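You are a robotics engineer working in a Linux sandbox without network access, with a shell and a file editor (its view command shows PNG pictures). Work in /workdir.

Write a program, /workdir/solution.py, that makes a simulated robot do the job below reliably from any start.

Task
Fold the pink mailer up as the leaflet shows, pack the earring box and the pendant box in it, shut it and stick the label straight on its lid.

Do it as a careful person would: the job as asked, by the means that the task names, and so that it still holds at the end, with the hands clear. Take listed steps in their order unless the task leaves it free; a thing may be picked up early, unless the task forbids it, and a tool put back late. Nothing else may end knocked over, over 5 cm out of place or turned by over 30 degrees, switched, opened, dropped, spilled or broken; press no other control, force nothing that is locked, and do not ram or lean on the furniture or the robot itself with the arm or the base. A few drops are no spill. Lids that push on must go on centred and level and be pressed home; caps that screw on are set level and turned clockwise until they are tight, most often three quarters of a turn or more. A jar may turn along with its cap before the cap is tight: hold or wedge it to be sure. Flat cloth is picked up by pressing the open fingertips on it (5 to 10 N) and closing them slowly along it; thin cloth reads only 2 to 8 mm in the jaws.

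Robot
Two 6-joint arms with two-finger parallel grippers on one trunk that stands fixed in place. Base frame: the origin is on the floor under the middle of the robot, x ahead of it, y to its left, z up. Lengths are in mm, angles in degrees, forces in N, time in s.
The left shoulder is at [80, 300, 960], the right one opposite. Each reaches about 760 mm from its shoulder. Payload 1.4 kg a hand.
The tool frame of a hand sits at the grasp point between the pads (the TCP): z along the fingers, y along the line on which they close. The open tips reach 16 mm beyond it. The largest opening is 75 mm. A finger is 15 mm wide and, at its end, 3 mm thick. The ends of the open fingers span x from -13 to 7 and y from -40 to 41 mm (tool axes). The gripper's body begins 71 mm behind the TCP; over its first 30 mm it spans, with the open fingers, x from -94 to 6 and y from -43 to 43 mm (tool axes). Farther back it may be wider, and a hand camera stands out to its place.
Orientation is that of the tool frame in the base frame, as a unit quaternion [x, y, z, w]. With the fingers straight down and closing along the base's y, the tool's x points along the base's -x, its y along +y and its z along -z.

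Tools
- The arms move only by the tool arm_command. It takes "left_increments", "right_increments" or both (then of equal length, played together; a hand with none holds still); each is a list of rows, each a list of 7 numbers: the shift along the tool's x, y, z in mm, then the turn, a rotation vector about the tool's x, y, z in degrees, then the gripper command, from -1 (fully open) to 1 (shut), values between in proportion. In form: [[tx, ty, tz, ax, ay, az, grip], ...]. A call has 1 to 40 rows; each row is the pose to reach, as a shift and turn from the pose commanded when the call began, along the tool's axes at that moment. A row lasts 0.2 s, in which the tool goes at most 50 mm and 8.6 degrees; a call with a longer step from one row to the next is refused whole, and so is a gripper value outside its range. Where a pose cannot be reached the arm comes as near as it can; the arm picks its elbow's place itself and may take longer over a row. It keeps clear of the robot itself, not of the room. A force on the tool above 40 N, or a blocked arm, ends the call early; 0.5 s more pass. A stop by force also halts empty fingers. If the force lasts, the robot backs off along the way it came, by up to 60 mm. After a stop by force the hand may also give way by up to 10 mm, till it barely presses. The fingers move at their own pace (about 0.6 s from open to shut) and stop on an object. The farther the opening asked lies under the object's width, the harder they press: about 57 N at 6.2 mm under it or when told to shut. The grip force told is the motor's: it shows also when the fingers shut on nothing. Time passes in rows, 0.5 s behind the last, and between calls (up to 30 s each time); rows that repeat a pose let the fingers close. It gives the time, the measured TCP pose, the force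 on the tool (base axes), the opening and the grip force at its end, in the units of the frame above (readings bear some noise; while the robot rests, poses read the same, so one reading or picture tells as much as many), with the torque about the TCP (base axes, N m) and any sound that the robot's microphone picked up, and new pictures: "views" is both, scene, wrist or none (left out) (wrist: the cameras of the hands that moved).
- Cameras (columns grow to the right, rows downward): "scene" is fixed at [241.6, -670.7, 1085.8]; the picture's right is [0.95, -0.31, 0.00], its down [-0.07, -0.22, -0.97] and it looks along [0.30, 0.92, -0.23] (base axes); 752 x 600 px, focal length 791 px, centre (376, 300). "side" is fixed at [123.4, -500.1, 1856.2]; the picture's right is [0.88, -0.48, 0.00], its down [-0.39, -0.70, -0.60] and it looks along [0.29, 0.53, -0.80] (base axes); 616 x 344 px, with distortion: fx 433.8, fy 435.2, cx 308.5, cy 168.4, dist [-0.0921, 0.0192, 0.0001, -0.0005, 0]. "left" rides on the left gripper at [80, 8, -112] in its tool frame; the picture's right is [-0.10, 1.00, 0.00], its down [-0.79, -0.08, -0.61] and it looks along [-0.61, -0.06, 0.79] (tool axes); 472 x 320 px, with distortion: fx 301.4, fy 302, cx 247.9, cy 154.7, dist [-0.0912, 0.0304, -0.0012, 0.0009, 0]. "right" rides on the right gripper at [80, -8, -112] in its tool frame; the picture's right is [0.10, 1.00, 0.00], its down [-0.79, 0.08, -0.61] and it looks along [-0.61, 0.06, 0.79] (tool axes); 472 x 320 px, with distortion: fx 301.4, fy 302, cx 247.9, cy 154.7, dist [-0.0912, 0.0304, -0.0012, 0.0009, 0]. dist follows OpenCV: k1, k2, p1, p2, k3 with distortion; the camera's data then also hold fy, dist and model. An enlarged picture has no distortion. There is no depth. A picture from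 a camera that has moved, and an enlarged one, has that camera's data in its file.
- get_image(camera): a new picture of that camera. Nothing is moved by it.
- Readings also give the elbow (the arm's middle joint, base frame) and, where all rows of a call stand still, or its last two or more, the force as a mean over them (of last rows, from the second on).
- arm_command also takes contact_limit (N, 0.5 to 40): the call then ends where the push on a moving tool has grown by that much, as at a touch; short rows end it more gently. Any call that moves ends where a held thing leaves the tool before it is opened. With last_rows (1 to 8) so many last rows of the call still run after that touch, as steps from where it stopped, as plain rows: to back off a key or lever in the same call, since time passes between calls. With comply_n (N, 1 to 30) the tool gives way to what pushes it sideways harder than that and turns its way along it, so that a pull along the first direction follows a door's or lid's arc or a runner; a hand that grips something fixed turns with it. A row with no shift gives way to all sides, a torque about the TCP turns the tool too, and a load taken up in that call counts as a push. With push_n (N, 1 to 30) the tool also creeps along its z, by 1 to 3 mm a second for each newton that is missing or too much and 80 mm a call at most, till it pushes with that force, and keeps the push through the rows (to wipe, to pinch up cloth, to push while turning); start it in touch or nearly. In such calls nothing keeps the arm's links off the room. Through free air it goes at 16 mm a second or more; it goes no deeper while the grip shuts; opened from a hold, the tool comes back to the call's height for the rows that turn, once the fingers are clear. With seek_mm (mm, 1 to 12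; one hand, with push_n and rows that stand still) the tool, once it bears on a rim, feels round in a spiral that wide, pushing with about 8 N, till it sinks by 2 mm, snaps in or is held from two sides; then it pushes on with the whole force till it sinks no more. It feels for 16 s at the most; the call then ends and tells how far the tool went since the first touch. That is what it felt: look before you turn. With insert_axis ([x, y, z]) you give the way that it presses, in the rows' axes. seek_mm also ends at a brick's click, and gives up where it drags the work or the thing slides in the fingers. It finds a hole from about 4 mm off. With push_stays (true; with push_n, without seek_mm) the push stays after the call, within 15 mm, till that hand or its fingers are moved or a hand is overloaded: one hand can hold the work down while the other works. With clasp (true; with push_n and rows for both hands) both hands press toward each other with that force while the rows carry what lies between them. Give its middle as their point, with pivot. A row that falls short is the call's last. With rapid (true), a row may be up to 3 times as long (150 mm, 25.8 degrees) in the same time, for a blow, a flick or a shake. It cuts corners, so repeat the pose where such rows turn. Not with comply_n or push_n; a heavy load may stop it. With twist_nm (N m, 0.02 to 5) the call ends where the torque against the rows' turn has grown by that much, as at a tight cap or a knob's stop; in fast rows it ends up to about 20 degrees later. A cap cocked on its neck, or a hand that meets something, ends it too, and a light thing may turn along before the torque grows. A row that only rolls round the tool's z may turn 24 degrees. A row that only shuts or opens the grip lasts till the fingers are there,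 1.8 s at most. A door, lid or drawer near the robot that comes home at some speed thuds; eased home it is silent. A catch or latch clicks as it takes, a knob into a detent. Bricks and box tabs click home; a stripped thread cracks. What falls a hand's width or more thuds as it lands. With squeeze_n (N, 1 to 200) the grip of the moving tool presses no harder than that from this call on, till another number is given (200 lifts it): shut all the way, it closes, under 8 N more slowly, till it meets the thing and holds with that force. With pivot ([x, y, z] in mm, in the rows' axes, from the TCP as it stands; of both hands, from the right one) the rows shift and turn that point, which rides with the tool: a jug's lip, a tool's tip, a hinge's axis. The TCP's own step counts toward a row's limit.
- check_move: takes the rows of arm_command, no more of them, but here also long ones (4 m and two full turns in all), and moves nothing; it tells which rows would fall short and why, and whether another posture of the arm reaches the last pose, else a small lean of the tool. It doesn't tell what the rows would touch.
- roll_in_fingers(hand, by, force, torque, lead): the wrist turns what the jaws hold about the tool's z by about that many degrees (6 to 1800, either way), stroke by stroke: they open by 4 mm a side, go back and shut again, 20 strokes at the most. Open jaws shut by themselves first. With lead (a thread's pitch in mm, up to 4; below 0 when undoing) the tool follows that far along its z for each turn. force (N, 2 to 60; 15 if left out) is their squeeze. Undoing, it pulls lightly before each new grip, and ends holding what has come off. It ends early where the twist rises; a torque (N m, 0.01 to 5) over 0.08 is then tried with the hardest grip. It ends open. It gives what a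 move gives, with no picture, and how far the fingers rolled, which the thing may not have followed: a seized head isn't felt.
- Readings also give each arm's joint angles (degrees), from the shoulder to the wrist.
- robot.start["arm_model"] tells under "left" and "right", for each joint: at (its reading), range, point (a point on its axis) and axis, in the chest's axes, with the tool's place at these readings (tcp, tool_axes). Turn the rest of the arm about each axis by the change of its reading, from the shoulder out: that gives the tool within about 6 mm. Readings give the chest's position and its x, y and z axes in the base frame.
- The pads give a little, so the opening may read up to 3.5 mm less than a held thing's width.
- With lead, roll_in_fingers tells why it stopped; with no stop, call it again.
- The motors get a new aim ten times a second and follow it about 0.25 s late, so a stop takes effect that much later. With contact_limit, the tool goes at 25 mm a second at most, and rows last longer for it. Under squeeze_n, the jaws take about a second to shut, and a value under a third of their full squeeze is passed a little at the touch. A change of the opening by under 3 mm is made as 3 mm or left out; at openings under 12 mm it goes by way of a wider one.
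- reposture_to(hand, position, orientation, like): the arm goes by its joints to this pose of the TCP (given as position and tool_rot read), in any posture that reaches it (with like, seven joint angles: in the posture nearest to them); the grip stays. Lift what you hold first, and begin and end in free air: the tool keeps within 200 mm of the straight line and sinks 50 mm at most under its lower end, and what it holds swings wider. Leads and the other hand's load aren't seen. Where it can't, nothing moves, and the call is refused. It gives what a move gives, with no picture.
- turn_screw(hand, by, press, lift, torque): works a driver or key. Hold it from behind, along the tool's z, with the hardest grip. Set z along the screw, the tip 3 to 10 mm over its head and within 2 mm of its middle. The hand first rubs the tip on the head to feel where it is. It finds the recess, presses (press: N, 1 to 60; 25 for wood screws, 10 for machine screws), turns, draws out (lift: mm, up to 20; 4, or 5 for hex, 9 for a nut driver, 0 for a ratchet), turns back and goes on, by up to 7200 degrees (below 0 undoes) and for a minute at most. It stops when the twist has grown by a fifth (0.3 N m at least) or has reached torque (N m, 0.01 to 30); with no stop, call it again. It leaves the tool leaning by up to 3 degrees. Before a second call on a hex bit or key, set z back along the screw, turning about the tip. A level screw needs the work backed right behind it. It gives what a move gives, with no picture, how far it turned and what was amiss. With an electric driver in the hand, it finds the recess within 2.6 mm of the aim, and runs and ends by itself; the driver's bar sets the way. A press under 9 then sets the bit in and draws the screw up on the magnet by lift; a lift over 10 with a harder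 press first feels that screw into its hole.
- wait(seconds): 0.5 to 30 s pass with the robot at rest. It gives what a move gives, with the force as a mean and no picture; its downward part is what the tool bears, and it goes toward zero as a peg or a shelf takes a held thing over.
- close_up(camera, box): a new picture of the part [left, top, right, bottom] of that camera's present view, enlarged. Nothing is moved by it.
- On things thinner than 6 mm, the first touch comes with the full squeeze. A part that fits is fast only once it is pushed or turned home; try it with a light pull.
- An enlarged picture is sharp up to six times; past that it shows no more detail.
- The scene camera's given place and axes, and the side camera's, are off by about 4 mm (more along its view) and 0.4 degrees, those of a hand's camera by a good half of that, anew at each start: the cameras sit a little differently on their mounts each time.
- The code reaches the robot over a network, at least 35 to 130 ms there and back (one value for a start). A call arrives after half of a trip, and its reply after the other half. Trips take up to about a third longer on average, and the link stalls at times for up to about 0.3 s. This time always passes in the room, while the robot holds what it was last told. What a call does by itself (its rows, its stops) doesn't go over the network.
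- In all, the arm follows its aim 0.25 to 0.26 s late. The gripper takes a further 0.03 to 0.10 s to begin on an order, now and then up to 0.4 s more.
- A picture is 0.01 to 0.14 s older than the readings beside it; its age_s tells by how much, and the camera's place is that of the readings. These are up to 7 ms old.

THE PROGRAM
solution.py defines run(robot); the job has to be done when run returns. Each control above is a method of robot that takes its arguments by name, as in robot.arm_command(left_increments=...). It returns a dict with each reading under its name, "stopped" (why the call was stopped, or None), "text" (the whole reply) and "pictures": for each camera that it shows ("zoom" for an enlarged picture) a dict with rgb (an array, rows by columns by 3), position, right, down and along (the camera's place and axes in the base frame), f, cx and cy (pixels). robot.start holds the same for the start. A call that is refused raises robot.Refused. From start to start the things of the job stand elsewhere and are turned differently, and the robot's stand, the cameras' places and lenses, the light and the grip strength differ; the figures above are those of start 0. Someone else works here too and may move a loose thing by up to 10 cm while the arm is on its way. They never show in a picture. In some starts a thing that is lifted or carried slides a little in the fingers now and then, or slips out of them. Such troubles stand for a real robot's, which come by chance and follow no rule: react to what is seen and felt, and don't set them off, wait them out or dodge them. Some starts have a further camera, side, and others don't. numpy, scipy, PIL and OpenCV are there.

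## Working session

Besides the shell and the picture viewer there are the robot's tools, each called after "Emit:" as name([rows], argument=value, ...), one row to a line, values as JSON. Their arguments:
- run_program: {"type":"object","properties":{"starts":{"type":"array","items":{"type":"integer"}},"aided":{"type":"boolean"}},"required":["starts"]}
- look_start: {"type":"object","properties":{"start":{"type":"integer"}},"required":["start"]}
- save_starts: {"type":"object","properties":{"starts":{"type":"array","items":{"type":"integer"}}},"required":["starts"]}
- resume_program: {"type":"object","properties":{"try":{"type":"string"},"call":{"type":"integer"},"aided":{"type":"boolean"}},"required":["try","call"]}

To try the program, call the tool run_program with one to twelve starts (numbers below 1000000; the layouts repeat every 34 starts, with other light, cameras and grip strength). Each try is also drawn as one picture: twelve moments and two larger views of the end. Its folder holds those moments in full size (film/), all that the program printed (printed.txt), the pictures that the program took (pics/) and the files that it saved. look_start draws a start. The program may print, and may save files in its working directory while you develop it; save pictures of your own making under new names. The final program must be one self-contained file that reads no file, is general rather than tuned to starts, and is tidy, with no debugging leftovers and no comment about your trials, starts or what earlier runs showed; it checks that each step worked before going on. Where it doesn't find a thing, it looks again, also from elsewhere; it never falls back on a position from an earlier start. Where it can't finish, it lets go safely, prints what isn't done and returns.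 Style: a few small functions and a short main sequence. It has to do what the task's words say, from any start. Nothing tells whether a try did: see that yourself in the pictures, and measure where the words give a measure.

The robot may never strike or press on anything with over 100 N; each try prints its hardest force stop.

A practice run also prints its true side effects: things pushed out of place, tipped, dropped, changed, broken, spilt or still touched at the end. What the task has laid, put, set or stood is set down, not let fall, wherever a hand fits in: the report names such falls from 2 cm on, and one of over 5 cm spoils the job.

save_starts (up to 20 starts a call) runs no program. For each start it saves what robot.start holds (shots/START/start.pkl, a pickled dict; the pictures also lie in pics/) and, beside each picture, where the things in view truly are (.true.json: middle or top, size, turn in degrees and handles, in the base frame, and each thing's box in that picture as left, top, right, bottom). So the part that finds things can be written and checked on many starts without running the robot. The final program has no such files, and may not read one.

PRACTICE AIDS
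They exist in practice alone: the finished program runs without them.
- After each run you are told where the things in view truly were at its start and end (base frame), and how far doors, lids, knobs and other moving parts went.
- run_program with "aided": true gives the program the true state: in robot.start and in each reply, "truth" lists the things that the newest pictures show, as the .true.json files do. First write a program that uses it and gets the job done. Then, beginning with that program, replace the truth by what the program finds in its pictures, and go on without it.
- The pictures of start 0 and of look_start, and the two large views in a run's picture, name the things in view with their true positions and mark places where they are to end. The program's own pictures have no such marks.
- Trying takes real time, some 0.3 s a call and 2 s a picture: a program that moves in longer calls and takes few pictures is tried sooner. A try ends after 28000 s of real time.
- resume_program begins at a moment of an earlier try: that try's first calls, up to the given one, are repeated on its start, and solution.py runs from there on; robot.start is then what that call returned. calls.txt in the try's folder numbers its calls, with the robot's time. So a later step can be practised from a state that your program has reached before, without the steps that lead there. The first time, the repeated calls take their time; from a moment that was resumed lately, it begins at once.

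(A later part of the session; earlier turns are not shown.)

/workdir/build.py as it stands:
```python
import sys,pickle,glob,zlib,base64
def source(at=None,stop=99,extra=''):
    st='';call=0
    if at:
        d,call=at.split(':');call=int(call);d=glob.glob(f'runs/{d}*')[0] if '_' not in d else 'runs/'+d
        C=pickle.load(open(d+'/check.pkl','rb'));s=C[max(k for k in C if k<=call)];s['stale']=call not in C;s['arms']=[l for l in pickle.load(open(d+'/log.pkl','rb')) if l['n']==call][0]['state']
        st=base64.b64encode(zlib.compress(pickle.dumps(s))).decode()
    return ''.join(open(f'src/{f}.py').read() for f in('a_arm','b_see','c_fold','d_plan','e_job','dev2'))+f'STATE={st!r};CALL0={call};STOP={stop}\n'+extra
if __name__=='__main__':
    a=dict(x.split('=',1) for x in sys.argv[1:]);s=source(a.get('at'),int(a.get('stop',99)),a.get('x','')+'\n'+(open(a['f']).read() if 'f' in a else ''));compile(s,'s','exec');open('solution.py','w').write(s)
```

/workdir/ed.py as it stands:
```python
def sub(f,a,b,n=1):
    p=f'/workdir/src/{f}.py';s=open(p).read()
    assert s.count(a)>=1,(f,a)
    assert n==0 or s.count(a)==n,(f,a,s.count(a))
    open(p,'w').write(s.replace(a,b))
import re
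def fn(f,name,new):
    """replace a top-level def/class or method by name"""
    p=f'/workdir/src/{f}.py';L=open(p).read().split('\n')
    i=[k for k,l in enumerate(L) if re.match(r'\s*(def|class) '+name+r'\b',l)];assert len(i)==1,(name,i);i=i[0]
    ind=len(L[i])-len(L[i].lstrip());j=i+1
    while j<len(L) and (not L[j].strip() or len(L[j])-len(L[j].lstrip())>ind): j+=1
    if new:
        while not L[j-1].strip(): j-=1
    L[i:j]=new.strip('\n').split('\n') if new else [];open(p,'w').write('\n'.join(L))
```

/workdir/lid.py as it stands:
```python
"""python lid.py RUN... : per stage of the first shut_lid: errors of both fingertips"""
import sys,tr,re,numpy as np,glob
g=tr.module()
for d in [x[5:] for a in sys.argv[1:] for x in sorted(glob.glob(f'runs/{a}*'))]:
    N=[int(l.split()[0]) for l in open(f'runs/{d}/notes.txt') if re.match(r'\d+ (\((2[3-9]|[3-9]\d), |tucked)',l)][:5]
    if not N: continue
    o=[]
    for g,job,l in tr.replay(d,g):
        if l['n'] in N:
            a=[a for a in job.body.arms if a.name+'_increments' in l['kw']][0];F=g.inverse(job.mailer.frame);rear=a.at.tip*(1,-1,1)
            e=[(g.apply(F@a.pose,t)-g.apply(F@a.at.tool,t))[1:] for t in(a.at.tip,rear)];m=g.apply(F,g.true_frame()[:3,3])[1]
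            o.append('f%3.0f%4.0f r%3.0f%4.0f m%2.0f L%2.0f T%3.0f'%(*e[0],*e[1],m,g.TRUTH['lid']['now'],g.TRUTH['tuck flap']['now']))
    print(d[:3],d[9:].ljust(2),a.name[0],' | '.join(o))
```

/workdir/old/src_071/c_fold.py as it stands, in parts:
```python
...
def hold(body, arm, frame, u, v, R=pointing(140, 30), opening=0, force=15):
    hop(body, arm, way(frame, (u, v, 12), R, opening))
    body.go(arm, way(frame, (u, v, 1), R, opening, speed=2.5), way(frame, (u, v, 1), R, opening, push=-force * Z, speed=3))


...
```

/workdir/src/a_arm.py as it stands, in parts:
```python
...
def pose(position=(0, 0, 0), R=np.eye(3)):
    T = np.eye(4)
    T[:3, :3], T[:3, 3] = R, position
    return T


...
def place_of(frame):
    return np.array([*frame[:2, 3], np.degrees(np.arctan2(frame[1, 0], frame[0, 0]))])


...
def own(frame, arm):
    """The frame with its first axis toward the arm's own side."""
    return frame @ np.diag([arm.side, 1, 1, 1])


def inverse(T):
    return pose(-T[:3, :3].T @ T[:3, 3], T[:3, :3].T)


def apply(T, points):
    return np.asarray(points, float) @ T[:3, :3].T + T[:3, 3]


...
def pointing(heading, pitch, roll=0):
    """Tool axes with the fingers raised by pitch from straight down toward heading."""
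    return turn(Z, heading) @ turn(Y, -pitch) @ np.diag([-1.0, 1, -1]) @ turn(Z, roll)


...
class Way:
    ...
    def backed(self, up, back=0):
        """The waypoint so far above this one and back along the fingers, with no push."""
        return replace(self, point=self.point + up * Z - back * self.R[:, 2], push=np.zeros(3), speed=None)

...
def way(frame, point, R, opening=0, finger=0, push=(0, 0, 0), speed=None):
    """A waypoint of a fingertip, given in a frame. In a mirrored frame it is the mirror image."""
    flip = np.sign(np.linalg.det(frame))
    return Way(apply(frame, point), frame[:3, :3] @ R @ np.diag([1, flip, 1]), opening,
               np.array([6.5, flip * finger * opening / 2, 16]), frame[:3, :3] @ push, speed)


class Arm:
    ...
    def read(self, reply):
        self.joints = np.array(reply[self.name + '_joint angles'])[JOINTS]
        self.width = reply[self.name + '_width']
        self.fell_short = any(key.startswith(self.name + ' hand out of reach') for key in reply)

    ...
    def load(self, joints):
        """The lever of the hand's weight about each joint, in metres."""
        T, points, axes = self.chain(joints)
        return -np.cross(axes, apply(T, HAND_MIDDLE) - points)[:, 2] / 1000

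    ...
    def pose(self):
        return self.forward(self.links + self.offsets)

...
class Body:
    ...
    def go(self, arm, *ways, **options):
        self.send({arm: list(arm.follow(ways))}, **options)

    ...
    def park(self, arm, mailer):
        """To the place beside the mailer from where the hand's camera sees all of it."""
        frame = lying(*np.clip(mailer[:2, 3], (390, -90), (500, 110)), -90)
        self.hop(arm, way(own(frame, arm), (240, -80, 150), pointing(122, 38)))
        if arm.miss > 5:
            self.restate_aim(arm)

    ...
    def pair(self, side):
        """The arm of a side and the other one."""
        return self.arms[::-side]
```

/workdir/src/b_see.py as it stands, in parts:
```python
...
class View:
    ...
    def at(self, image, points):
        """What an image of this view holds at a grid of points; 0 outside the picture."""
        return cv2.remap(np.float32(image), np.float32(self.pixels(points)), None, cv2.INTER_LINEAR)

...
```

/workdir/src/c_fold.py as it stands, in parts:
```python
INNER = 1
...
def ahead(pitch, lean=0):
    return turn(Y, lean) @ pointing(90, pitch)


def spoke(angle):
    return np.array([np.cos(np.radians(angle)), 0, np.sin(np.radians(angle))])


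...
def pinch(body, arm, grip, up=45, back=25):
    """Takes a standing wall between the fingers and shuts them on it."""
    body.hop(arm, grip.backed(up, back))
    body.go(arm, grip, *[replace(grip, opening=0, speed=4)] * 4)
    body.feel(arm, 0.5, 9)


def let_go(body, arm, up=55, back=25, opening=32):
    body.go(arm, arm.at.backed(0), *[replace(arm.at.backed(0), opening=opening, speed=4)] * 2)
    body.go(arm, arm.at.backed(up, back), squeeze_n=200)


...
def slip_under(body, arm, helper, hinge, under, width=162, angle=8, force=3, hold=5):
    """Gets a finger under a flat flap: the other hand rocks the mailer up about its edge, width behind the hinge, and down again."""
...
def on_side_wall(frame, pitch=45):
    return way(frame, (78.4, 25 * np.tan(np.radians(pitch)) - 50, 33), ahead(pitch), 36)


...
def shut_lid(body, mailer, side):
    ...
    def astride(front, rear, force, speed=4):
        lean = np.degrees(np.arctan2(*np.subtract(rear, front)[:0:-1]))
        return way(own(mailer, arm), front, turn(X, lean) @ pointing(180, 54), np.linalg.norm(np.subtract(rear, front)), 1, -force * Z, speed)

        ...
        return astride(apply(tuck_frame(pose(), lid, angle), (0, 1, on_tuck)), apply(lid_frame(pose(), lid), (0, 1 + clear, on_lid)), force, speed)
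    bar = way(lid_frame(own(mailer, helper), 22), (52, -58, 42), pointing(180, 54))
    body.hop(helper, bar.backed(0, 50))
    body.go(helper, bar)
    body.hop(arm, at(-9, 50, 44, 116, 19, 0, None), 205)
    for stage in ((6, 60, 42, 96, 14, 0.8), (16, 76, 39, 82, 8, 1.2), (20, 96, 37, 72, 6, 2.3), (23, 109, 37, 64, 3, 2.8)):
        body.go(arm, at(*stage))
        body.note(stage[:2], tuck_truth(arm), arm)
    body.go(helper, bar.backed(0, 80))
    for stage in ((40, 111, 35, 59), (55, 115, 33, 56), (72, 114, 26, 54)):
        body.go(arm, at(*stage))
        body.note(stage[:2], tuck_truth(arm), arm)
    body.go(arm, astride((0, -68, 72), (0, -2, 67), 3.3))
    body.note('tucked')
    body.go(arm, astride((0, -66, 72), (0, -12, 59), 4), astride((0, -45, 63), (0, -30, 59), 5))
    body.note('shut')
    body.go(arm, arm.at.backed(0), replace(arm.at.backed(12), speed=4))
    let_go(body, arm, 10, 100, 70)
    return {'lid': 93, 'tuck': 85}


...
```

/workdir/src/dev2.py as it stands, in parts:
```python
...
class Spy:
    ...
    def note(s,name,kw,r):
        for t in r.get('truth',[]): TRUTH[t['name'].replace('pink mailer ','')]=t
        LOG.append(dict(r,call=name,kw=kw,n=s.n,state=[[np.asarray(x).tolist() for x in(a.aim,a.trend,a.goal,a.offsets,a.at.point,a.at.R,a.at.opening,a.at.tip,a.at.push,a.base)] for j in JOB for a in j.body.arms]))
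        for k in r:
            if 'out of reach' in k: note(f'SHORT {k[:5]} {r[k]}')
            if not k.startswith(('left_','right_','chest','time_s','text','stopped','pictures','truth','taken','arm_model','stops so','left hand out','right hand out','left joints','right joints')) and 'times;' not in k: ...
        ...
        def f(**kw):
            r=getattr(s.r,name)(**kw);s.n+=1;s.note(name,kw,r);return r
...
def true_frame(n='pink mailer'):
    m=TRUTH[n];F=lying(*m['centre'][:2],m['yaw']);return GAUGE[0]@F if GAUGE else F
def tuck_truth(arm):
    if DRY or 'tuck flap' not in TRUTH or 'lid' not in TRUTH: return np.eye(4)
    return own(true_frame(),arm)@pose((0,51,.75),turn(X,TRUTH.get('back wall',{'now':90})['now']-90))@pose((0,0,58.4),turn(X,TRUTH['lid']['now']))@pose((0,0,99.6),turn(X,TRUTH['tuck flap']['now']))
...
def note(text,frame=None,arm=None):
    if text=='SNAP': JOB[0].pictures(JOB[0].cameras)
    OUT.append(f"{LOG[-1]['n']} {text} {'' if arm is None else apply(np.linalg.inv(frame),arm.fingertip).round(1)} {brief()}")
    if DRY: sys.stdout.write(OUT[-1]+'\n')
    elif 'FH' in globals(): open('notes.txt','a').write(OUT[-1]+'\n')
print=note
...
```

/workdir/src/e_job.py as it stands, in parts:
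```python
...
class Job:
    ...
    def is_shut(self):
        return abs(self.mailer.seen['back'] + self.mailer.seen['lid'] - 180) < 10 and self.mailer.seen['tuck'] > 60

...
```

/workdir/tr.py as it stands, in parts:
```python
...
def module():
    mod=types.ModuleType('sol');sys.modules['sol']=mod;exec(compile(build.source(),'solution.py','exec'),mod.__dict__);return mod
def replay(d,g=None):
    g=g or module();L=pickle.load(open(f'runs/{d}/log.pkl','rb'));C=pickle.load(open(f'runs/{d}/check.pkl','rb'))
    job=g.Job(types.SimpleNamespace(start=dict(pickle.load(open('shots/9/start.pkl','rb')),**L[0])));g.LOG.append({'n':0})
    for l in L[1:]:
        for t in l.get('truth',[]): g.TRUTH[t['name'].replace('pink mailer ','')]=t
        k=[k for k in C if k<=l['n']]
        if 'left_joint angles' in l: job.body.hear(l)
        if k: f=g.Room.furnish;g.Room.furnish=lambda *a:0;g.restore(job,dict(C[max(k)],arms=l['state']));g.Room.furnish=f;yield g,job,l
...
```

```bash
cd /workdir && cat > /tmp/e.py <<'EOF'
from ed import *
sub('c_fold',"""    body.go(helper, bar.backed(0, 80))
    for stage in ((40, 111, 35, 59), (55, 115, 33, 56), (72, 114, 26, 54)):
        body.go(arm, at(*stage))
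        body.note(stage[:2], tuck_truth(arm), arm)
    body.go(arm, astride((0, -68, 72), (0, -2, 67), 3.3))
""","""    hold = way(own(mailer, helper), (60, -51, 43), pointing(180, 54), 26)
    body.go(helper, hold.backed(28), hold, *[replace(hold, opening=0, push=-2 * Z, speed=7)] * 2)
    body.note('held %.1f' % helper.width)
    for stage in ((40, 111, 35, 59), (55, 115, 33, 56)):
        body.go(arm, at(*stage))
        body.note(stage[:2], tuck_truth(arm), arm)
    let_go(body, helper, 10, 80, 14)
    for stage in ((72, 114, 26, 54),):
        body.go(arm, at(*stage))
        body.note(stage[:2], tuck_truth(arm), arm)
    body.go(arm, astride((0, -68, 72), (0, -6, 68), 4, 3))
""")
sub('e_job',"abs(self.mailer.seen['back'] + self.mailer.seen['lid'] - 180) < 10","self.mailer.seen['back'] + self.mailer.seen['lid'] > 170")
sub('a_arm',"if arm.miss > 5:","if arm.miss > 8:")
EOF
python - < /tmp/e.py; python build.py at=092_start10:316 stop=12 x="TRIES=1"; python ns.py 092 12:100:140 23:85:140 18:160:216 22:170:206
```

```text
== 092_start12 107 stand the front wall up 0.03 [-1, 15] | 109 held 0.8 [76.1 39.5 2.9] | 113 under [53. -1. 3.8] F5 rBE95 rO4 M423,-7,-94 | 115 flat [-16.4 -11.3 -1.3] F92 rBE92 rO0 M434,-4,-99 | F60 M431,-4,-98 | F~82/60 | 125 room here 0.77 best 0.00 of 784 | 125 slide right [430. -4. -98.] [385. -4. -88.] | rBE89 M385,-4,-87 | F~120/60 | 138 fold a front ear in 0.00 [1] | 140 fold a front ear in: the left fingers stand 0.0 mm apart | F~116/59 rFE~48/1
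== 092_start18 165 back up B82 M411,9,-89 | 169 under [114. -8.7 6.8] B86 lO8 lT4 lI4 rBE88 M408,4,-93 | 170 roll lO87 lT92 lI24 | 173 pinched 6.0 lO90 lT76 lI104 M406,8,-91 | 174 !! heard click lT90 lI91 | 175 seated 5.8 | 185 roll the other side wall 0.00 [1] | 191 under [111.1 -3.3 10.1] rO7 rT4 rI3 M405,14,-90 | 192 roll rFE96 rBE95 rO91 rT75 M409,16,-88 | 195 pinched 0.0 rFE108 rBE102 rT97 M421,28,-84 | 197 seated 0.0 | 199 pinched 0.0 rFE93 rBE95 rT104 rI7 | 201 seated 0.0 rBE91 | 203 pinched 0.0 rFE90 rI54 M408,7,-90 | 205 seated 0.0 rI51 | rO52 rT62 rI28 M401,-2,-92 | 215 roll the other side wall: the pictures do not show it done
== 092_start22 177 back up B85 rBE91 | 181 under [113.5 -8.4 6.2] rO8 rT4 rI4 M438,43,-107 | 182 roll rFE110 rBE99 rO91 rT68 rI8 | 185 pinched 0.0 rFE94 rBE110 rT96 rI2 M453,53,-104 | 187 seated 0.0 lBE88 rFE108 | 189 pinched 0.0 rFE104 rT93 rI9 | 191 seated 0.0 rBE104 rI18 | 193 pinched 0.0 lBE84 rFE89 rBE89 rT100 rI60 M443,30,-104 | 195 seated 0.0 | B42 rO52 rT59 rI32 M436,17,-98 | 205 stand the back wall up and roll a side wall: the pictures do not show it done
== 092_start23 85 room here 30.25 best 0.00 of 910 | 85 slide right [295. -38. -77.] [370. 7. -112.] | rBE89 M370,10,-112 | 99 stand the front wall up 0.00 [-1, 15] | 101 held 0.9 [77. 40.7 2.4] | 105 under [53.8 -0.4 5.6] F4 rBE94 rO3 M373,8,-113 | 107 flat [30.2 -16.2 -2.6] B3 rO0 M393,3,-120 | F15 B0 M391,7,-118 | 117 stand the front wall up: the pictures do not show it done | 126 stand the front wall up 0.00 [-1, 27] | 128 held 0.9 [78.3 42.1 3.2] rBE90 | 132 under [50.5 -1.1 5.5] F18 rBE93 M390,2,-120 | 134 flat [-42.2 -1.3 14.1] F156 lFE-45 rFE-45 M397,2,-123 | 136 SHORT left row 3 (row 3: the arm would meet the other arm; short by 10.0 mm and 1.0 degrees) F152 lFE-48 rFE-48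 | 137 astray: 6.2 F94 rFE-41 | 138 now 5.0
```

Emit:
resume_program(try="092_start10", call=316, aided=true)

```text
start 10: the program ran to its end; ended at 860 s after 23 calls; force stops 0; side effects: none; picture: runs/093_start10/film.png
truly, at the start (base frame, mm): pink mailer middle [488.0, -50.0, 741.0], turned 144.0 degrees; earring box middle [450.0, 231.0, 749.0], turned 81.0 degrees; pink mailer inside top [485.0, -54.0, 742.0], turned 144.0 degrees; pendant box middle [584.0, 174.0, 749.0], turned -149.0 degrees; label middle [454.0, -340.0, 802.0], turned -111.0 degrees; pink mailer lid middle [394.0, -179.0, 741.0], turned to -0.0 degrees (shut 90.0, open 0.0); pink mailer tuck flap middle [350.0, -240.0, 741.0], turned to -0.0 degrees (shut 90.0, open 0.0); pink mailer right lid wing middle [318.0, -125.0, 741.0], turned to 0.0 degrees (shut 90.0, open 0.0); brass spacer bead middle [425.0, 540.0, 744.0], turned -90.0 degrees; pen finial middle [425.0, 450.0, 747.0], turned -90.0 degrees; pink mailer back wall middle [441.0, -115.0, 741.0], turned to -0.0 degrees (shut 90.0, open 0.0); pink mailer right back ear middle [360.0, -55.0, 741.0], turned to 0.0 degrees (shut 90.0, open 0.0); pink mailer left lid wing middle [470.0, -235.0, 741.0], turned to 0.0 degrees (shut 90.0, open 0.0); brass spacer bead middle [435.0, 380.0, 744.0], turned -90.0 degrees; label stand middle [456.0, -340.0, 771.0], turned -111.0 degrees; pink mailer left back ear middle [523.0, -173.0, 741.0], turned to 0.0 degrees (shut 90.0, open 0.0)
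truly, at the end (base frame, mm): pink mailer middle [410.0, 11.0, 741.0], turned -84.0 degrees; pink mailer inside top [414.0, 11.0, 742.0], turned -84.0 degrees; pendant box middle [414.0, -17.0, 751.0], turned -86.0 degrees; label middle [454.0, -340.0, 802.0], turned -111.0 degrees; daisy clay bead middle [435.0, 320.0, 748.0], turned -90.0 degrees; pink mailer right wall top middle [418.0, -67.0, 799.0], turned to 89.4 degrees (shut 90.0, open 0.0); pink mailer left wall top middle [402.0, 89.0, 799.0], turned to 88.7 degrees (shut 90.0, open 0.0); pink mailer right front ear middle [389.0, -70.0, 769.0], turned to 89.4 degrees (shut 90.0, open 0.0); pink mailer left front ear middle [373.0, 86.0, 769.0], turned to 89.4 degrees (shut 90.0, open 0.0); pink mailer left outer wall middle [402.0, 91.0, 770.0], turned to 89.5 degrees (shut 90.0, open 0.0); pink mailer right outer wall middle [419.0, -70.0, 770.0], turned to 89.5 degrees (shut 90.0, open 0.0); label stand middle [456.0, -340.0, 771.0], turned -111.0 degrees; pink mailer right lid wing middle [418.0, -61.0, 775.0], turned to 91.2 degrees (shut 90.0, open 0.0); pink mailer right inner wall middle [418.0, -65.0, 771.0], turned to 89.9 degrees (shut 90.0, open 0.0); pink mailer left inner wall middle [402.0, 86.0, 771.0], turned to 90.6 degrees (shut 90.0, open 0.0); brass spacer bead middle [435.0, 380.0, 744.0], turned -90.0 degrees
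truly, parts that move: pink mailer lid turns from 90 (shut) to 0 (open) degrees: -0 at the start, -36.9 to 91.2 on the way, 91.2 at the end; pink mailer tuck flap turns from 90 (shut) to 0 (open) degrees: -0 at the start, -0.1 to 119.1 on the way, 88.4 at the end; pink mailer right lid wing turns from 90 (shut) to 0 (open) degrees: 0 at the start, 0 to 172 on the way, 91.2 at the end; pink mailer back wall turns from 90 (shut) to 0 (open) degrees: -0 at the start, -0.8 to 92.1 on the way, 91.2 at the end; pink mailer right back ear turns from 90 (shut) to 0 (open) degrees: 0 at the start, 0 to 172 on the way, 89.5 at the end; pink mailer left lid wing turns from 90 (shut) to 0 (open) degrees: 0 at the start, 0 to 172.1 on the way, 90.8 at the end; pink mailer left back ear turns from 90 (shut) to 0 (open) degrees: 0 at the start, 0 to 172 on the way, 89.5 at the end; pink mailer right front ear turns from 90 (shut) to 0 (open) degrees: -0 at the start, -71.4 to 172.1 on the way, 89.4 at the end
339 DONE
```

```bash
cd /workdir && python ns.py 093 10; python lid.py 093
```

```text
== 093_start10 316 shut the lid 0.00 [-1] M401,11,-86 | 320 (6, 60) [2.6 1.9 32.4] F90 B90 Lid9 Tk54 rBE90 rI90 | 321 (16, 76) [2.2 1. 37.1] Lid15 Tk77 | 322 (20, 96) [3.7 0.1 44.8] Tk100 | 323 (23, 109) [2.8 0.3 45.1] Tk115 | 324 held 1.4 Tk119 M401,7,-86 | 325 (40, 111) [6. 1. 41.8] Lid32 | 326 (55, 115) [6.2 1.1 37.3] Lid50 | 329 (72, 114) [7.8 -0. 25.1] Lid73 Tk110 | 330 tucked Lid86 Tk93 lBE90 M405,8,-84 | 331 shut Lid91 Tk88 | 339 DONE
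093 10 l f  1  -2 r  1  -2 m-1 L16 T115 | f  5   1 r  5   2 m-1 L32 T119 | f  1   1 r  1   2 m 0 L50 T118 | f -2  -3 r -2  -3 m 1 L73 T110 | f  3  -7 r  3  -6 m 3 L86 T 93
```

```bash
cd /workdir && python - <<'EOF'
from ed import *
sub('c_fold',"(60, -51, 43)","(55, -51, 43)")
EOF
cat > roll.py <<'EOF'
import sys,tr,re,numpy as np,glob
g=tr.module()
for d in [x[5:] for a in sys.argv[1:] for x in sorted(glob.glob(f'runs/{a}*'))]:
    try: N=[int(l.split()[0]) for l in open(f'runs/{d}/notes.txt') if re.match(r'\d+ roll  ',l)][:2]
    except OSError: continue
    if not N: continue
    o=[]
    for g,job,l in tr.replay(d,g):
        if l['n'] in N or l['n']-2 in N:
            a=[a for a in job.body.arms if a.name+'_increments' in l['kw']][0];F=np.linalg.inv(g.own(g.true_frame(),a)@g.pose(80.8*g.X));m=g.apply(np.linalg.inv(g.own(job.mailer.frame,a)),g.apply(np.linalg.inv(F),(0,0,0)))-(80.8,0,0)
            t=lambda n:g.TRUTH.get(a.name+' '+n,{'now':-1})['now'];p=g.apply(F,a.fingertip)
            o.append((' | '+a.name[0]+' m%3.0f%3.0f%3.0f'%(*m[:2],g.place_of(g.inverse(job.mailer.frame)@g.true_frame())[2]*a.side) if l['n'] in N else '')+' (%3.0f%4.0f%3.0f) O%2.0f T%3.0f I%3.0f E%3.0f%4.0f'%(*p,t('outer wall'),t('wall top'),t('inner wall'),t('front ear'),t('back ear')))
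    print(d[:3],d[9:].ljust(2),''.join(o))
EOF
python roll.py 089 092
```

```text
089 0   | r m  3-32 -6 (-43   4 43) O90 T101 I 11 E 91  91 (-30   7 19) O90 T103 I 47 E 91  90 | l m -2  4  1 (-43   3 47) O88 T 95 I 15 E 90  92 (-29   5 20) O90 T103 I 48 E 90  92
089 2   | l m-80-23-19 (-42   6 45) O86 T 83 I 33 E 91  91 (-30   8 21) O90 T101 I 48 E 91  92 | r m-120 92 -9 (-40   6 47) O88 T 96 I 13 E 91  92 (-27  12 25) O90 T104 I 41 E 90  91
089 20  | l m 31-132-36 (-42   9 46) O90 T 99 I 11 E 91  91 (-29  10 21) O90 T102 I 46 E 91  90 | r m -2  1 -0 (-41   1 44) O88 T 95 I 20 E 91  92 (-28   6 19) O90 T103 I 48 E 91  91
089 24  | l m 28 51 31 (-43 -14 43) O86 T 85 I 32 E 91  91 (-31 -13 25) O89 T 99 I 44 E 91  90 | r m-77 96 28 (-43   5 48) O88 T 96 I 13 E 90  90 (-29   7 26) O89 T100 I 44 E 90  90
089 29  | r m 10-49  2 (-40   3 45) O89 T 78 I 38 E 91  90 (-28   4 21) O90 T102 I 47 E 90  90 | l m 16 26 -0 (-44   5 46) O88 T 99 I 12 E 91  90 (-30   6 21) O90 T103 I 44 E 91  90
089 4   | r m 40 -9  5 (-45   5 45) O90 T100 I 12 E 91  91 (-29   6 19) O90 T102 I 49 E 91  90 | l m -4  1  1 (-39   3 45) O88 T 96 I 15 E 91  91 (-27   7 21) O89 T101 I 51 E 90  90
089 5   | r m 72-71-29 (-42   3 45) O90 T 97 I 15 E 91  90 (-30   4 21) O90 T101 I 48 E 91  90 | l m -2  4  1 (-41   1 43) O88 T 96 I 17 E 91  91 (-27   3 17) O89 T100 I 53 E 90  90
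089 7   | l m  2-30 -8 (-43  10 44) O90 T 98 I 12 E 90  91 (-27  10 19) O90 T102 I 49 E 90  90 | r m-82 81-14 (-42   4 47) O89 T 98 I 13 E 91  93 (-29   6 25) O90 T103 I 43 E 91  93
089 8   | l m 15 18 52 (-21  16 62) O60 T 96 I 13 E 97  98 (  5  30 57) O62 T 97 I 11 E109 110
092 10  | l m -1 -7 -2 (-42  -1 41) O87 T 87 I 31 E 91  91 (-28   1 16) O90 T103 I 49 E 91  91 | r m -4  0  1 (-41  -5 44) O88 T 97 I 17 E 91  92 (-27  -2 18) O89 T100 I 52 E 89  90
092 14  | l m -4 -5 -1 (-39   0 44) O88 T100 I 13 E 91  90 (-26   3 20) O89 T100 I 51 E 90  90 | r m -2  1  1 (-43  -6 44) O88 T100 I 13 E 91  90 (-28  -5 18) O89 T100 I 51 E 90  90
092 15  | l m -3 -0 -0 (-41  -5 44) O86 T 84 I 34 E 91  91 (-27  -5 18) O90 T101 I 52 E 90  90 | r m -4  4  1 (-41  -8 45) O88 T100 I 15 E 90  90 (-27  -7 17) O89 T100 I 54 E 90  90
092 16  | l m -2 79 33 (-42 -17 42) O89 T100 I 15 E 91  90 (-27 -16 15) O89 T100 I 54 E 90  90 | r m -4 47 25 (-41  -5 43) O88 T100 I 13 E 90  90 (-28  -4 16) O89 T100 I 52 E 90  90
092 17  | l m-29-108-35 (-41  -3 45) O87 T 92 I 23 E 91  91 (-27  -4 18) O90 T102 I 49 E 91  90 | r m -5  2  0 (-41  -6 46) O84 T 78 I 38 E 92  90 (-26  -5 20) O89 T100 I 53 E 89  90
092 18  | l m -2 -1  2 (-41  -3 44) O87 T 92 I 24 E 91  90 (-28  -2 18) O89 T100 I 51 E 90  90 | r m -9  6  3 (-49  -6 75) O91 T 75 I  2 E 96  95 (-32  -3 64) O91 T 80 I  2 E104 100
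092 19  | l m -4 -9 -2 (-40   1 41) O89 T100 I 15 E 91  91 (-27   4 17) O89 T100 I 52 E 91  90 | r m -4 -1 -0 (-41  -3 44) O86 T 83 I 35 E 91  92 (-27  -2 17) O89 T100 I 54 E 90  90
092 21  | l m-21-21 -5 (-43  -8 43) O89 T100 I 13 E 91  91 (-29  -8 17) O90 T101 I 50 E 91  91 | r m -4 -2 -0 (-41  -1 45) O89 T100 I 13 E 91  91 (-28  -2 18) O89 T100 I 52 E 90  90
092 22  | r m  5-29  4 (-46  -7 69) O91 T 68 I  8 E110  99 (-30  -7 62) O91 T 74 I  8 E111 104
092 23  | l m -0  5  1 (-42 -11 42) O89 T100 I 16 E 92  91 (-28  -7 15) O90 T100 I 54 E 92  91 | r m 24 40 11 (-41  -1 44) O88 T100 I 14 E 90  90 (-27   1 19) O89 T100 I 51 E 90  90
092 9   | l m -3 -3 -0 (-41  -4 44) O89 T100 I 14 E 91  90 (-30  -1 17) O90 T101 I 51 E 90  90 | r m -4 -0  1 (-42  -4 43) O89 T100 I 15 E 90  90 (-27  -2 19) O89 T100 I 51 E 90  90
```

```bash
cd /workdir && grep -n "55, -51, 43" src/c_fold.py && cat > x1.py <<'EOF'
def trial(job):
    body,mailer,side=job.body,job.mailer.frame,1
    arm, helper = body.pair(side)
    pinch(body, helper, on_side_wall(own(mailer, helper), 40))
    hinge = own(mailer, arm) @ pose(80.8 * X)
    def at(u, z, lean, opening, speed=6, **more):
        return way(hinge, (u, -8, z), ahead(30, lean), opening, INNER, speed=speed, **more)
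    slip_under(body, arm, helper, hinge, at(111, 8, 22, 0))
    body.go(arm, at(108, 24, 22, 0), at(98, 44, 22, 0), at(81, 63, 22, 0))
    for w in [(56,79,22,0),(35,84,22,12),(13,89,22,30),(-5,86,22,48),(-18,78,22,62),(-24,68,22,60),(-29,58,22,54),(-34,48,18,48),(-39,38,15,46),(-33,22,13,40)]:
        body.go(arm,at(*w));F=np.linalg.inv(own(true_frame(),arm)@pose(80.8*X));O,T,I=(TRUTH[arm.name+' '+n]['now'] for n in('outer wall','wall top','inner wall'))
        top=58*spoke(O);tip=top+4.8*spoke(O+T)+56.7*spoke(O+T+I);f=lambda p:'(%.0f %.0f)'%(p[0],p[2])
        OUT.append(f'0 {w} in{f(apply(F,arm.fingertip))} out{f(apply(F@arm.pose,arm.at.tip*(1,-1,1)))} top{f(top)} tip{f(tip)} O{O:.0f} T{T:.0f} I{I:.0f}')
EOF
python build.py at=092_start18:185 f=x1.py
```

```text
251:    hold = way(own(mailer, helper), (55, -51, 43), pointing(180, 54), 26)
```

Emit:
resume_program(try="092_start18", call=185, aided=true)

```text
start 18: the program ran to its end; ended at 480 s after 17 calls; force stops 0; side effects: mailer right inner is still touched; mailer left side is still touched; mailer left inner is still touched; mailer front is still touched; picture: runs/094_start18/film.png
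truly, at the start (base frame, mm): pink mailer middle [473.0, 115.0, 741.0], turned -93.0 degrees; earring box middle [376.0, 347.0, 749.0], turned -171.0 degrees; pink mailer inside top [477.0, 115.0, 742.0], turned -93.0 degrees; pendant box middle [635.0, 308.0, 749.0], turned -42.0 degrees; label middle [506.0, -230.0, 802.0], turned -72.0 degrees; pink mailer right front ear middle [389.0, 19.0, 741.0], turned to -0.0 degrees (shut 90.0, open 0.0); pink mailer left front ear middle [400.0, 220.0, 741.0], turned to -0.0 degrees (shut 90.0, open 0.0); pink mailer right inner wall middle [464.0, -56.0, 741.0], turned to -0.0 degrees (shut 90.0, open 0.0); pink mailer front wall middle [393.0, 119.0, 741.0], turned to 0.0 degrees (shut 90.0, open 0.0); pink mailer right wall top middle [465.0, -26.0, 741.0], turned to -0.0 degrees (shut 90.0, open 0.0); pink mailer right outer wall middle [467.0, 5.0, 741.0], turned to -0.0 degrees (shut 90.0, open 0.0); pink mailer left outer wall middle [478.0, 225.0, 741.0], turned to -0.0 degrees (shut 90.0, open 0.0); pink mailer left wall top middle [480.0, 256.0, 741.0], turned to -0.0 degrees (shut 90.0, open 0.0); pink mailer left inner wall middle [482.0, 287.0, 741.0], turned to -0.0 degrees (shut 90.0, open 0.0); label stand middle [507.0, -230.0, 771.0], turned -72.0 degrees; pink mailer right back ear middle [546.0, 11.0, 741.0], turned to 0.0 degrees (shut 90.0, open 0.0)
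truly, at the end (base frame, mm): pink mailer middle [418.0, 28.0, 741.0], turned -86.0 degrees; earring box middle [376.0, 347.0, 749.0], turned -171.0 degrees; pink mailer inside top [422.0, 28.0, 742.0], turned -86.0 degrees; pendant box middle [624.0, 342.0, 749.0], turned -50.0 degrees; label middle [506.0, -230.0, 802.0], turned -72.0 degrees; pink mailer right inner wall middle [424.0, -57.0, 794.0], turned to -0.1 degrees (shut 90.0, open 0.0); pink mailer left front ear middle [384.0, 104.0, 768.0], turned to 90.0 degrees (shut 90.0, open 0.0); pink mailer left wall top middle [412.0, 105.0, 799.0], turned to 90.5 degrees (shut 90.0, open 0.0); pink mailer right wall top middle [426.0, -87.0, 786.0], turned to 115.3 degrees (shut 90.0, open 0.0); pink mailer left inner wall middle [413.0, 104.0, 771.0], turned to 89.9 degrees (shut 90.0, open 0.0); pink mailer left outer wall middle [412.0, 108.0, 770.0], turned to 90.4 degrees (shut 90.0, open 0.0); pink mailer right outer wall middle [425.0, -71.0, 764.0], turned to 50.7 degrees (shut 90.0, open 0.0); pink mailer right front ear middle [380.0, -33.0, 768.0], turned to 156.3 degrees (shut 90.0, open 0.0); pink mailer left back ear middle [442.0, 108.0, 769.0], turned to 90.0 degrees (shut 90.0, open 0.0); pink mailer right back ear middle [461.0, -30.0, 769.0], turned to 144.4 degrees (shut 90.0, open 0.0); pink mailer right lid wing middle [480.0, -62.0, 850.0], turned to 0.3 degrees (shut 90.0, open 0.0)
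truly, parts that move: pink mailer right front ear turns from 90 (shut) to 0 (open) degrees: -0 at the start, -75.3 to 172.1 on the way, 156.3 at the end; pink mailer left front ear turns from 90 (shut) to 0 (open) degrees: -0 at the start, -75.3 to 172.1 on the way, 90 at the end; pink mailer right inner wall turns from 90 (shut) to 0 (open) degrees: -0 at the start, -0.1 to 14.6 on the way, -0.1 at the end; pink mailer front wall turns from 90 (shut) to 0 (open) degrees: 0 at the start, 0 to 162.8 on the way, 90.2 at the end; pink mailer right wall top turns from 90 (shut) to 0 (open) degrees: -0 at the start, -0 to 115.3 on the way, 115.3 at the end; pink mailer right outer wall turns from 90 (shut) to 0 (open) degrees: -0 at the start, -0.8 to 50.7 on the way, 50.7 at the end; pink mailer left outer wall turns from 90 (shut) to 0 (open) degrees: -0 at the start, -0 to 90.4 on the way, 90.4 at the end; pink mailer left wall top turns from 90 (shut) to 0 (open) degrees: -0 at the start, -0 to 100 on the way, 90.5 at the end
0 (-33, 22, 13, 40) in(-17 59) out(22 49) top(37 45) tip(-23 60) O51 T115 I-0
```

```bash
cd /workdir && cat runs/094*/notes.txt
```

```text
185 go  lFE90 lO90 lT89 lI90 rFE91
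191 under [111.3  -2.5  10.6] F90 B87 lBE90 rBE90 rO8 rT4 rI4 M406,13,-90
0 (56, 79, 22, 0) in(66 79) out(66 79) top(54 22) tip(66 82) O22 T44 I14
0 (35, 84, 22, 12) in(45 84) out(56 80) top(51 28) tip(40 88) O29 T59 I13
0 (13, 89, 22, 30) in(22 89) out(50 78) top(44 38) tip(16 92) O40 T65 I13
0 (-5, 86, 22, 48) in(4 86) out(48 68) top(41 41) tip(-1 86) O45 T76 I13
0 (-18, 78, 22, 62) in(-10 80) out(48 57) top(38 44) tip(-13 79) O50 T86 I11
0 (-24, 68, 22, 60) in(-17 69) out(39 47) top(38 43) tip(-18 67) O48 T100 I10
0 (-29, 58, 22, 54) in(-12 63) out(38 44) top(42 41) tip(-16 63) O44 T109 I6
0 (-34, 48, 18, 48) in(-15 61) out(31 47) top(39 43) tip(-19 62) O47 T110 I5
0 (-39, 38, 15, 46) in(-19 61) out(26 50) top(37 44) tip(-22 60) O50 T111 I4
0 (-33, 22, 13, 40) in(-17 59) out(22 49) top(37 45) tip(-23 60) O51 T115 I-0
```

```bash
cd /workdir && python - <<'EOF'
import pickle,cv2,glob,numpy as np
for l in pickle.load(open('runs/094_start18/log.pkl','rb')):
    print(l['n'],[(t['centre'],t['yaw'],t['tilt']) for t in l.get('truth',[]) if t['name']=='pink mailer'],l['left_width'],end=' ')
F=sorted(glob.glob('runs/094_start18/film/*'));print(F,cv2.imread(F[0]).shape)
EOF
python tr.py 094_start18 186 192
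```

```text
185 [([409.0, 11.0, 741.0], -91.0, 0)] 0.0 186 [([409.0, 11.0, 741.0], -91.0, 0)] 36.7 187 [([408.0, 11.0, 741.0], -91.0, 0)] 5.8 188 [([408.0, 11.0, 741.0], -91.0, 0)] 5.8 189 [([408.0, 17.0, 750.0], -90.0, 7)] 5.8 190 [([408.0, 17.0, 751.0], -90.0, 7)] 5.8 191 [([409.0, 16.0, 741.0], -90.0, 0)] 5.8 192 [([409.0, 16.0, 741.0], -90.0, 0)] 5.8 193 [([409.0, 16.0, 741.0], -90.0, 0)] 5.8 194 [([409.0, 16.0, 741.0], -90.0, 0)] 5.8 195 [([409.0, 16.0, 741.0], -90.0, 0)] 5.8 196 [([409.0, 16.0, 741.0], -90.0, 0)] 5.8 197 [([409.0, 16.0, 741.0], -90.0, 0)] 5.8 198 [([409.0, 16.0, 741.0], -90.0, 0)] 5.8 199 [([410.0, 17.0, 741.0], -90.0, 0)] 5.8 200 [([411.0, 19.0, 741.0], -89.0, 0)] 5.8 201 [([414.0, 24.0, 741.0], -88.0, 0)] 5.8 202 [([418.0, 28.0, 741.0], -86.0, 0)] 6.0 ['runs/094_start18/film/00_0s.png', 'runs/094_start18/film/01_27s.png', 'runs/094_start18/film/02_45s.png', 'runs/094_start18/film/03_75s.png', 'runs/094_start18/film/04_109s.png', 'runs/094_start18/film/05_146s.png', 'runs/094_start18/film/06_177s.png', 'runs/094_start18/film/07_222s.png', 'runs/094_start18/film/08_279s.png', 'runs/094_start18/film/09_353s.png', 'runs/094_start18/film/10_416s.png', 'runs/094_start18/film/11_480s.png'] (400, 640, 3)
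```

View /workdir/runs/094_start18/film.png

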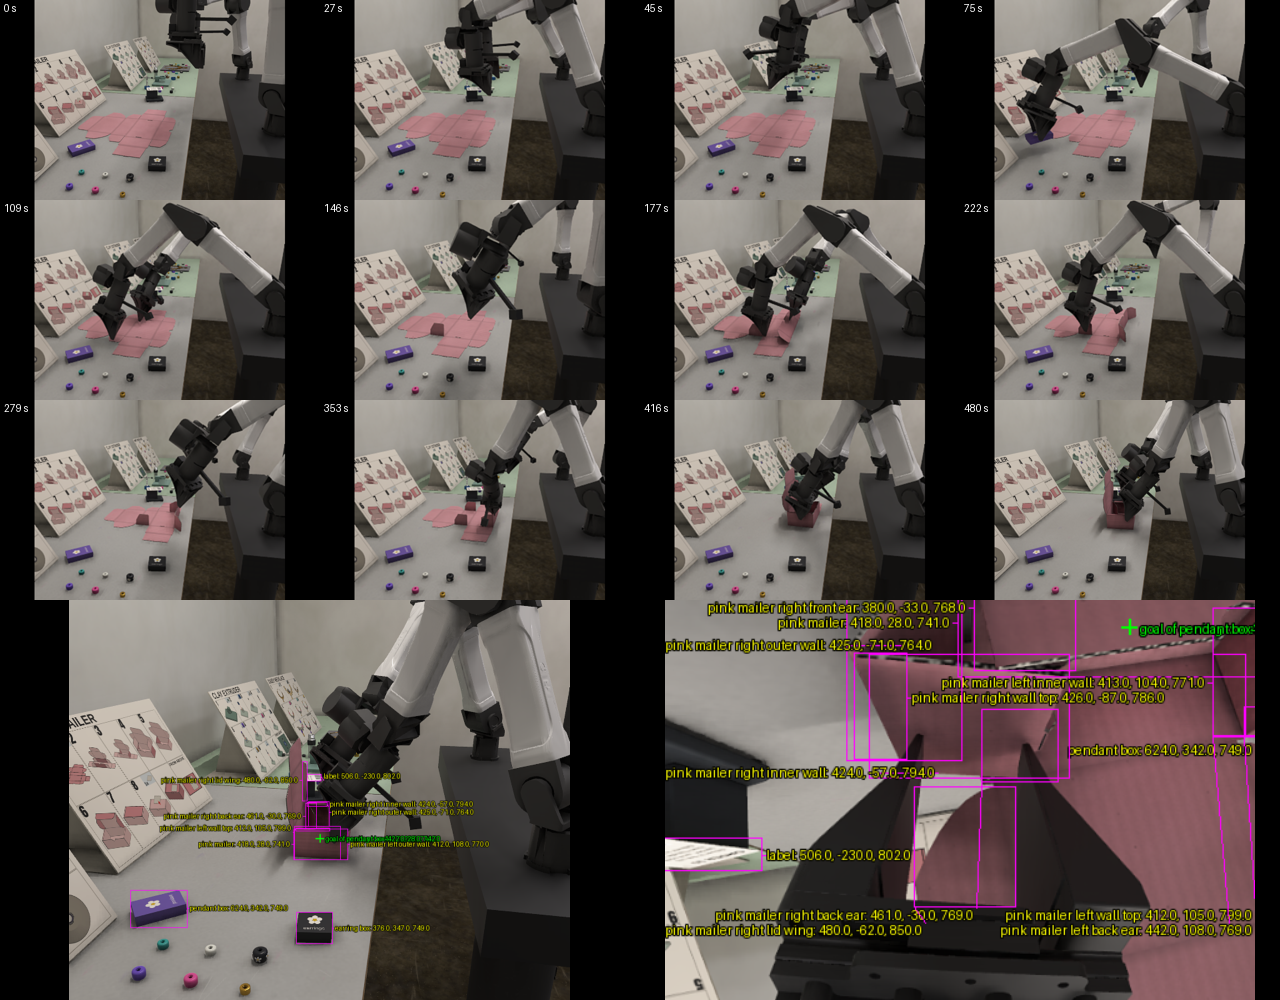

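```bash
cd /workdir && python - <<'EOF'
s=open('x1.py').read()
s=s.replace("at(108, 24, 22, 0), at(98, 44, 22, 0), at(81, 63, 22, 0))","at(108, 24, 22, 0))")
a=s.index("[(56,79");b=s.index("]:",a)
s=s[:a]+"[(99,46,22,0),(85,68,22,0),(63,87,22,0),(36,93,22,10),(13,89,22,25),(-10,86,22,42),(-26,83,22,52),(-43,62,20,56),(-39,38,15,46)"+s[b:]
open('x1.py','w').write(s)
EOF
python build.py at=092_start18:185 f=x1.py
```

```text
(no output)
```

Emit:
resume_program(try="092_start18", call=185, aided=true)

```text
start 18: the program ran to its end; ended at 478 s after 16 calls; force stops 0; side effects: mailer right inner is still touched; mailer left side is still touched; mailer left inner is still touched; picture: runs/095_start18/film.png
truly, at the start (base frame, mm): pink mailer middle [473.0, 115.0, 741.0], turned -93.0 degrees; earring box middle [376.0, 347.0, 749.0], turned -171.0 degrees; pink mailer inside top [477.0, 115.0, 742.0], turned -93.0 degrees; pendant box middle [635.0, 308.0, 749.0], turned -42.0 degrees; label middle [506.0, -230.0, 802.0], turned -72.0 degrees; pink mailer right front ear middle [389.0, 19.0, 741.0], turned to -0.0 degrees (shut 90.0, open 0.0); pink mailer left front ear middle [400.0, 220.0, 741.0], turned to -0.0 degrees (shut 90.0, open 0.0); pink mailer right inner wall middle [464.0, -56.0, 741.0], turned to -0.0 degrees (shut 90.0, open 0.0); pink mailer front wall middle [393.0, 119.0, 741.0], turned to 0.0 degrees (shut 90.0, open 0.0); pink mailer right wall top middle [465.0, -26.0, 741.0], turned to -0.0 degrees (shut 90.0, open 0.0); pink mailer right outer wall middle [467.0, 5.0, 741.0], turned to -0.0 degrees (shut 90.0, open 0.0); pink mailer left outer wall middle [478.0, 225.0, 741.0], turned to -0.0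 degrees (shut 90.0, open 0.0); pink mailer left wall top middle [480.0, 256.0, 741.0], turned to -0.0 degrees (shut 90.0, open 0.0); pink mailer left inner wall middle [482.0, 287.0, 741.0], turned to -0.0 degrees (shut 90.0, open 0.0); label stand middle [507.0, -230.0, 771.0], turned -72.0 degrees; pink mailer right back ear middle [546.0, 11.0, 741.0], turned to 0.0 degrees (shut 90.0, open 0.0)
truly, at the end (base frame, mm): pink mailer middle [408.0, 15.0, 741.0], turned -91.0 degrees; earring box middle [376.0, 347.0, 749.0], turned -171.0 degrees; pendant box middle [624.0, 342.0, 749.0], turned -50.0 degrees; label middle [506.0, -230.0, 802.0], turned -72.0 degrees; pink mailer right wall top middle [408.0, -65.0, 799.0], turned to 100.8 degrees (shut 90.0, open 0.0); pink mailer right inner wall middle [408.0, -37.0, 787.0], turned to 13.9 degrees (shut 90.0, open 0.0); pink mailer right outer wall middle [408.0, -67.0, 770.0], turned to 88.8 degrees (shut 90.0, open 0.0); pink mailer left wall top middle [409.0, 93.0, 799.0], turned to 90.1 degrees (shut 90.0, open 0.0); pink mailer right front ear middle [379.0, -63.0, 768.0], turned to 90.7 degrees (shut 90.0, open 0.0); pink mailer left inner wall middle [409.0, 91.0, 771.0], turned to 90.4 degrees (shut 90.0, open 0.0); pink mailer left outer wall middle [409.0, 95.0, 770.0], turned to 90.4 degrees (shut 90.0, open 0.0); pink mailer right back ear middle [438.0, -64.0, 769.0], turned to 90.7 degrees (shut 90.0, open 0.0); pink mailer left back ear middle [439.0, 93.0, 769.0], turned to 89.9 degrees (shut 90.0, open 0.0); pink mailer front wall middle [358.0, 15.0, 770.0], turned to 90.3 degrees (shut 90.0, open 0.0); pink mailer right lid wing middle [464.0, -80.0, 850.0], turned to 0.3 degrees (shut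 90.0, open 0.0); pink mailer back wall middle [461.0, 14.0, 770.0], turned to 87.0 degrees (shut 90.0, open 0.0)
truly, parts that move: pink mailer right front ear turns from 90 (shut) to 0 (open) degrees: -0 at the start, -0 to 90.8 on the way, 90.7 at the end; pink mailer left front ear turns from 90 (shut) to 0 (open) degrees: -0 at the start, -0 to -0 on the way, -0 at the end; pink mailer right inner wall turns from 90 (shut) to 0 (open) degrees: -0 at the start, -0 to 13.9 on the way, 13.9 at the end; pink mailer front wall turns from 90 (shut) to 0 (open) degrees: 0 at the start, 0 to 90.7 on the way, 90.3 at the end; pink mailer right wall top turns from 90 (shut) to 0 (open) degrees: -0 at the start, -0 to 100.8 on the way, 100.8 at the end; pink mailer right outer wall turns from 90 (shut) to 0 (open) degrees: -0 at the start, -0 to 90.5 on the way, 88.8 at the end; pink mailer left outer wall turns from 90 (shut) to 0 (open) degrees: -0 at the start, -0 to 90.4 on the way, 90.4 at the end; pink mailer left wall top turns from 90 (shut) to 0 (open) degrees: -0 at the start, -0 to 90.1 on the way, 90.1 at the end
0 (-39, 38, 15, 46) in(-39 45) out(5 32) top(1 58) tip(-56 35) O89 T101 I14
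```

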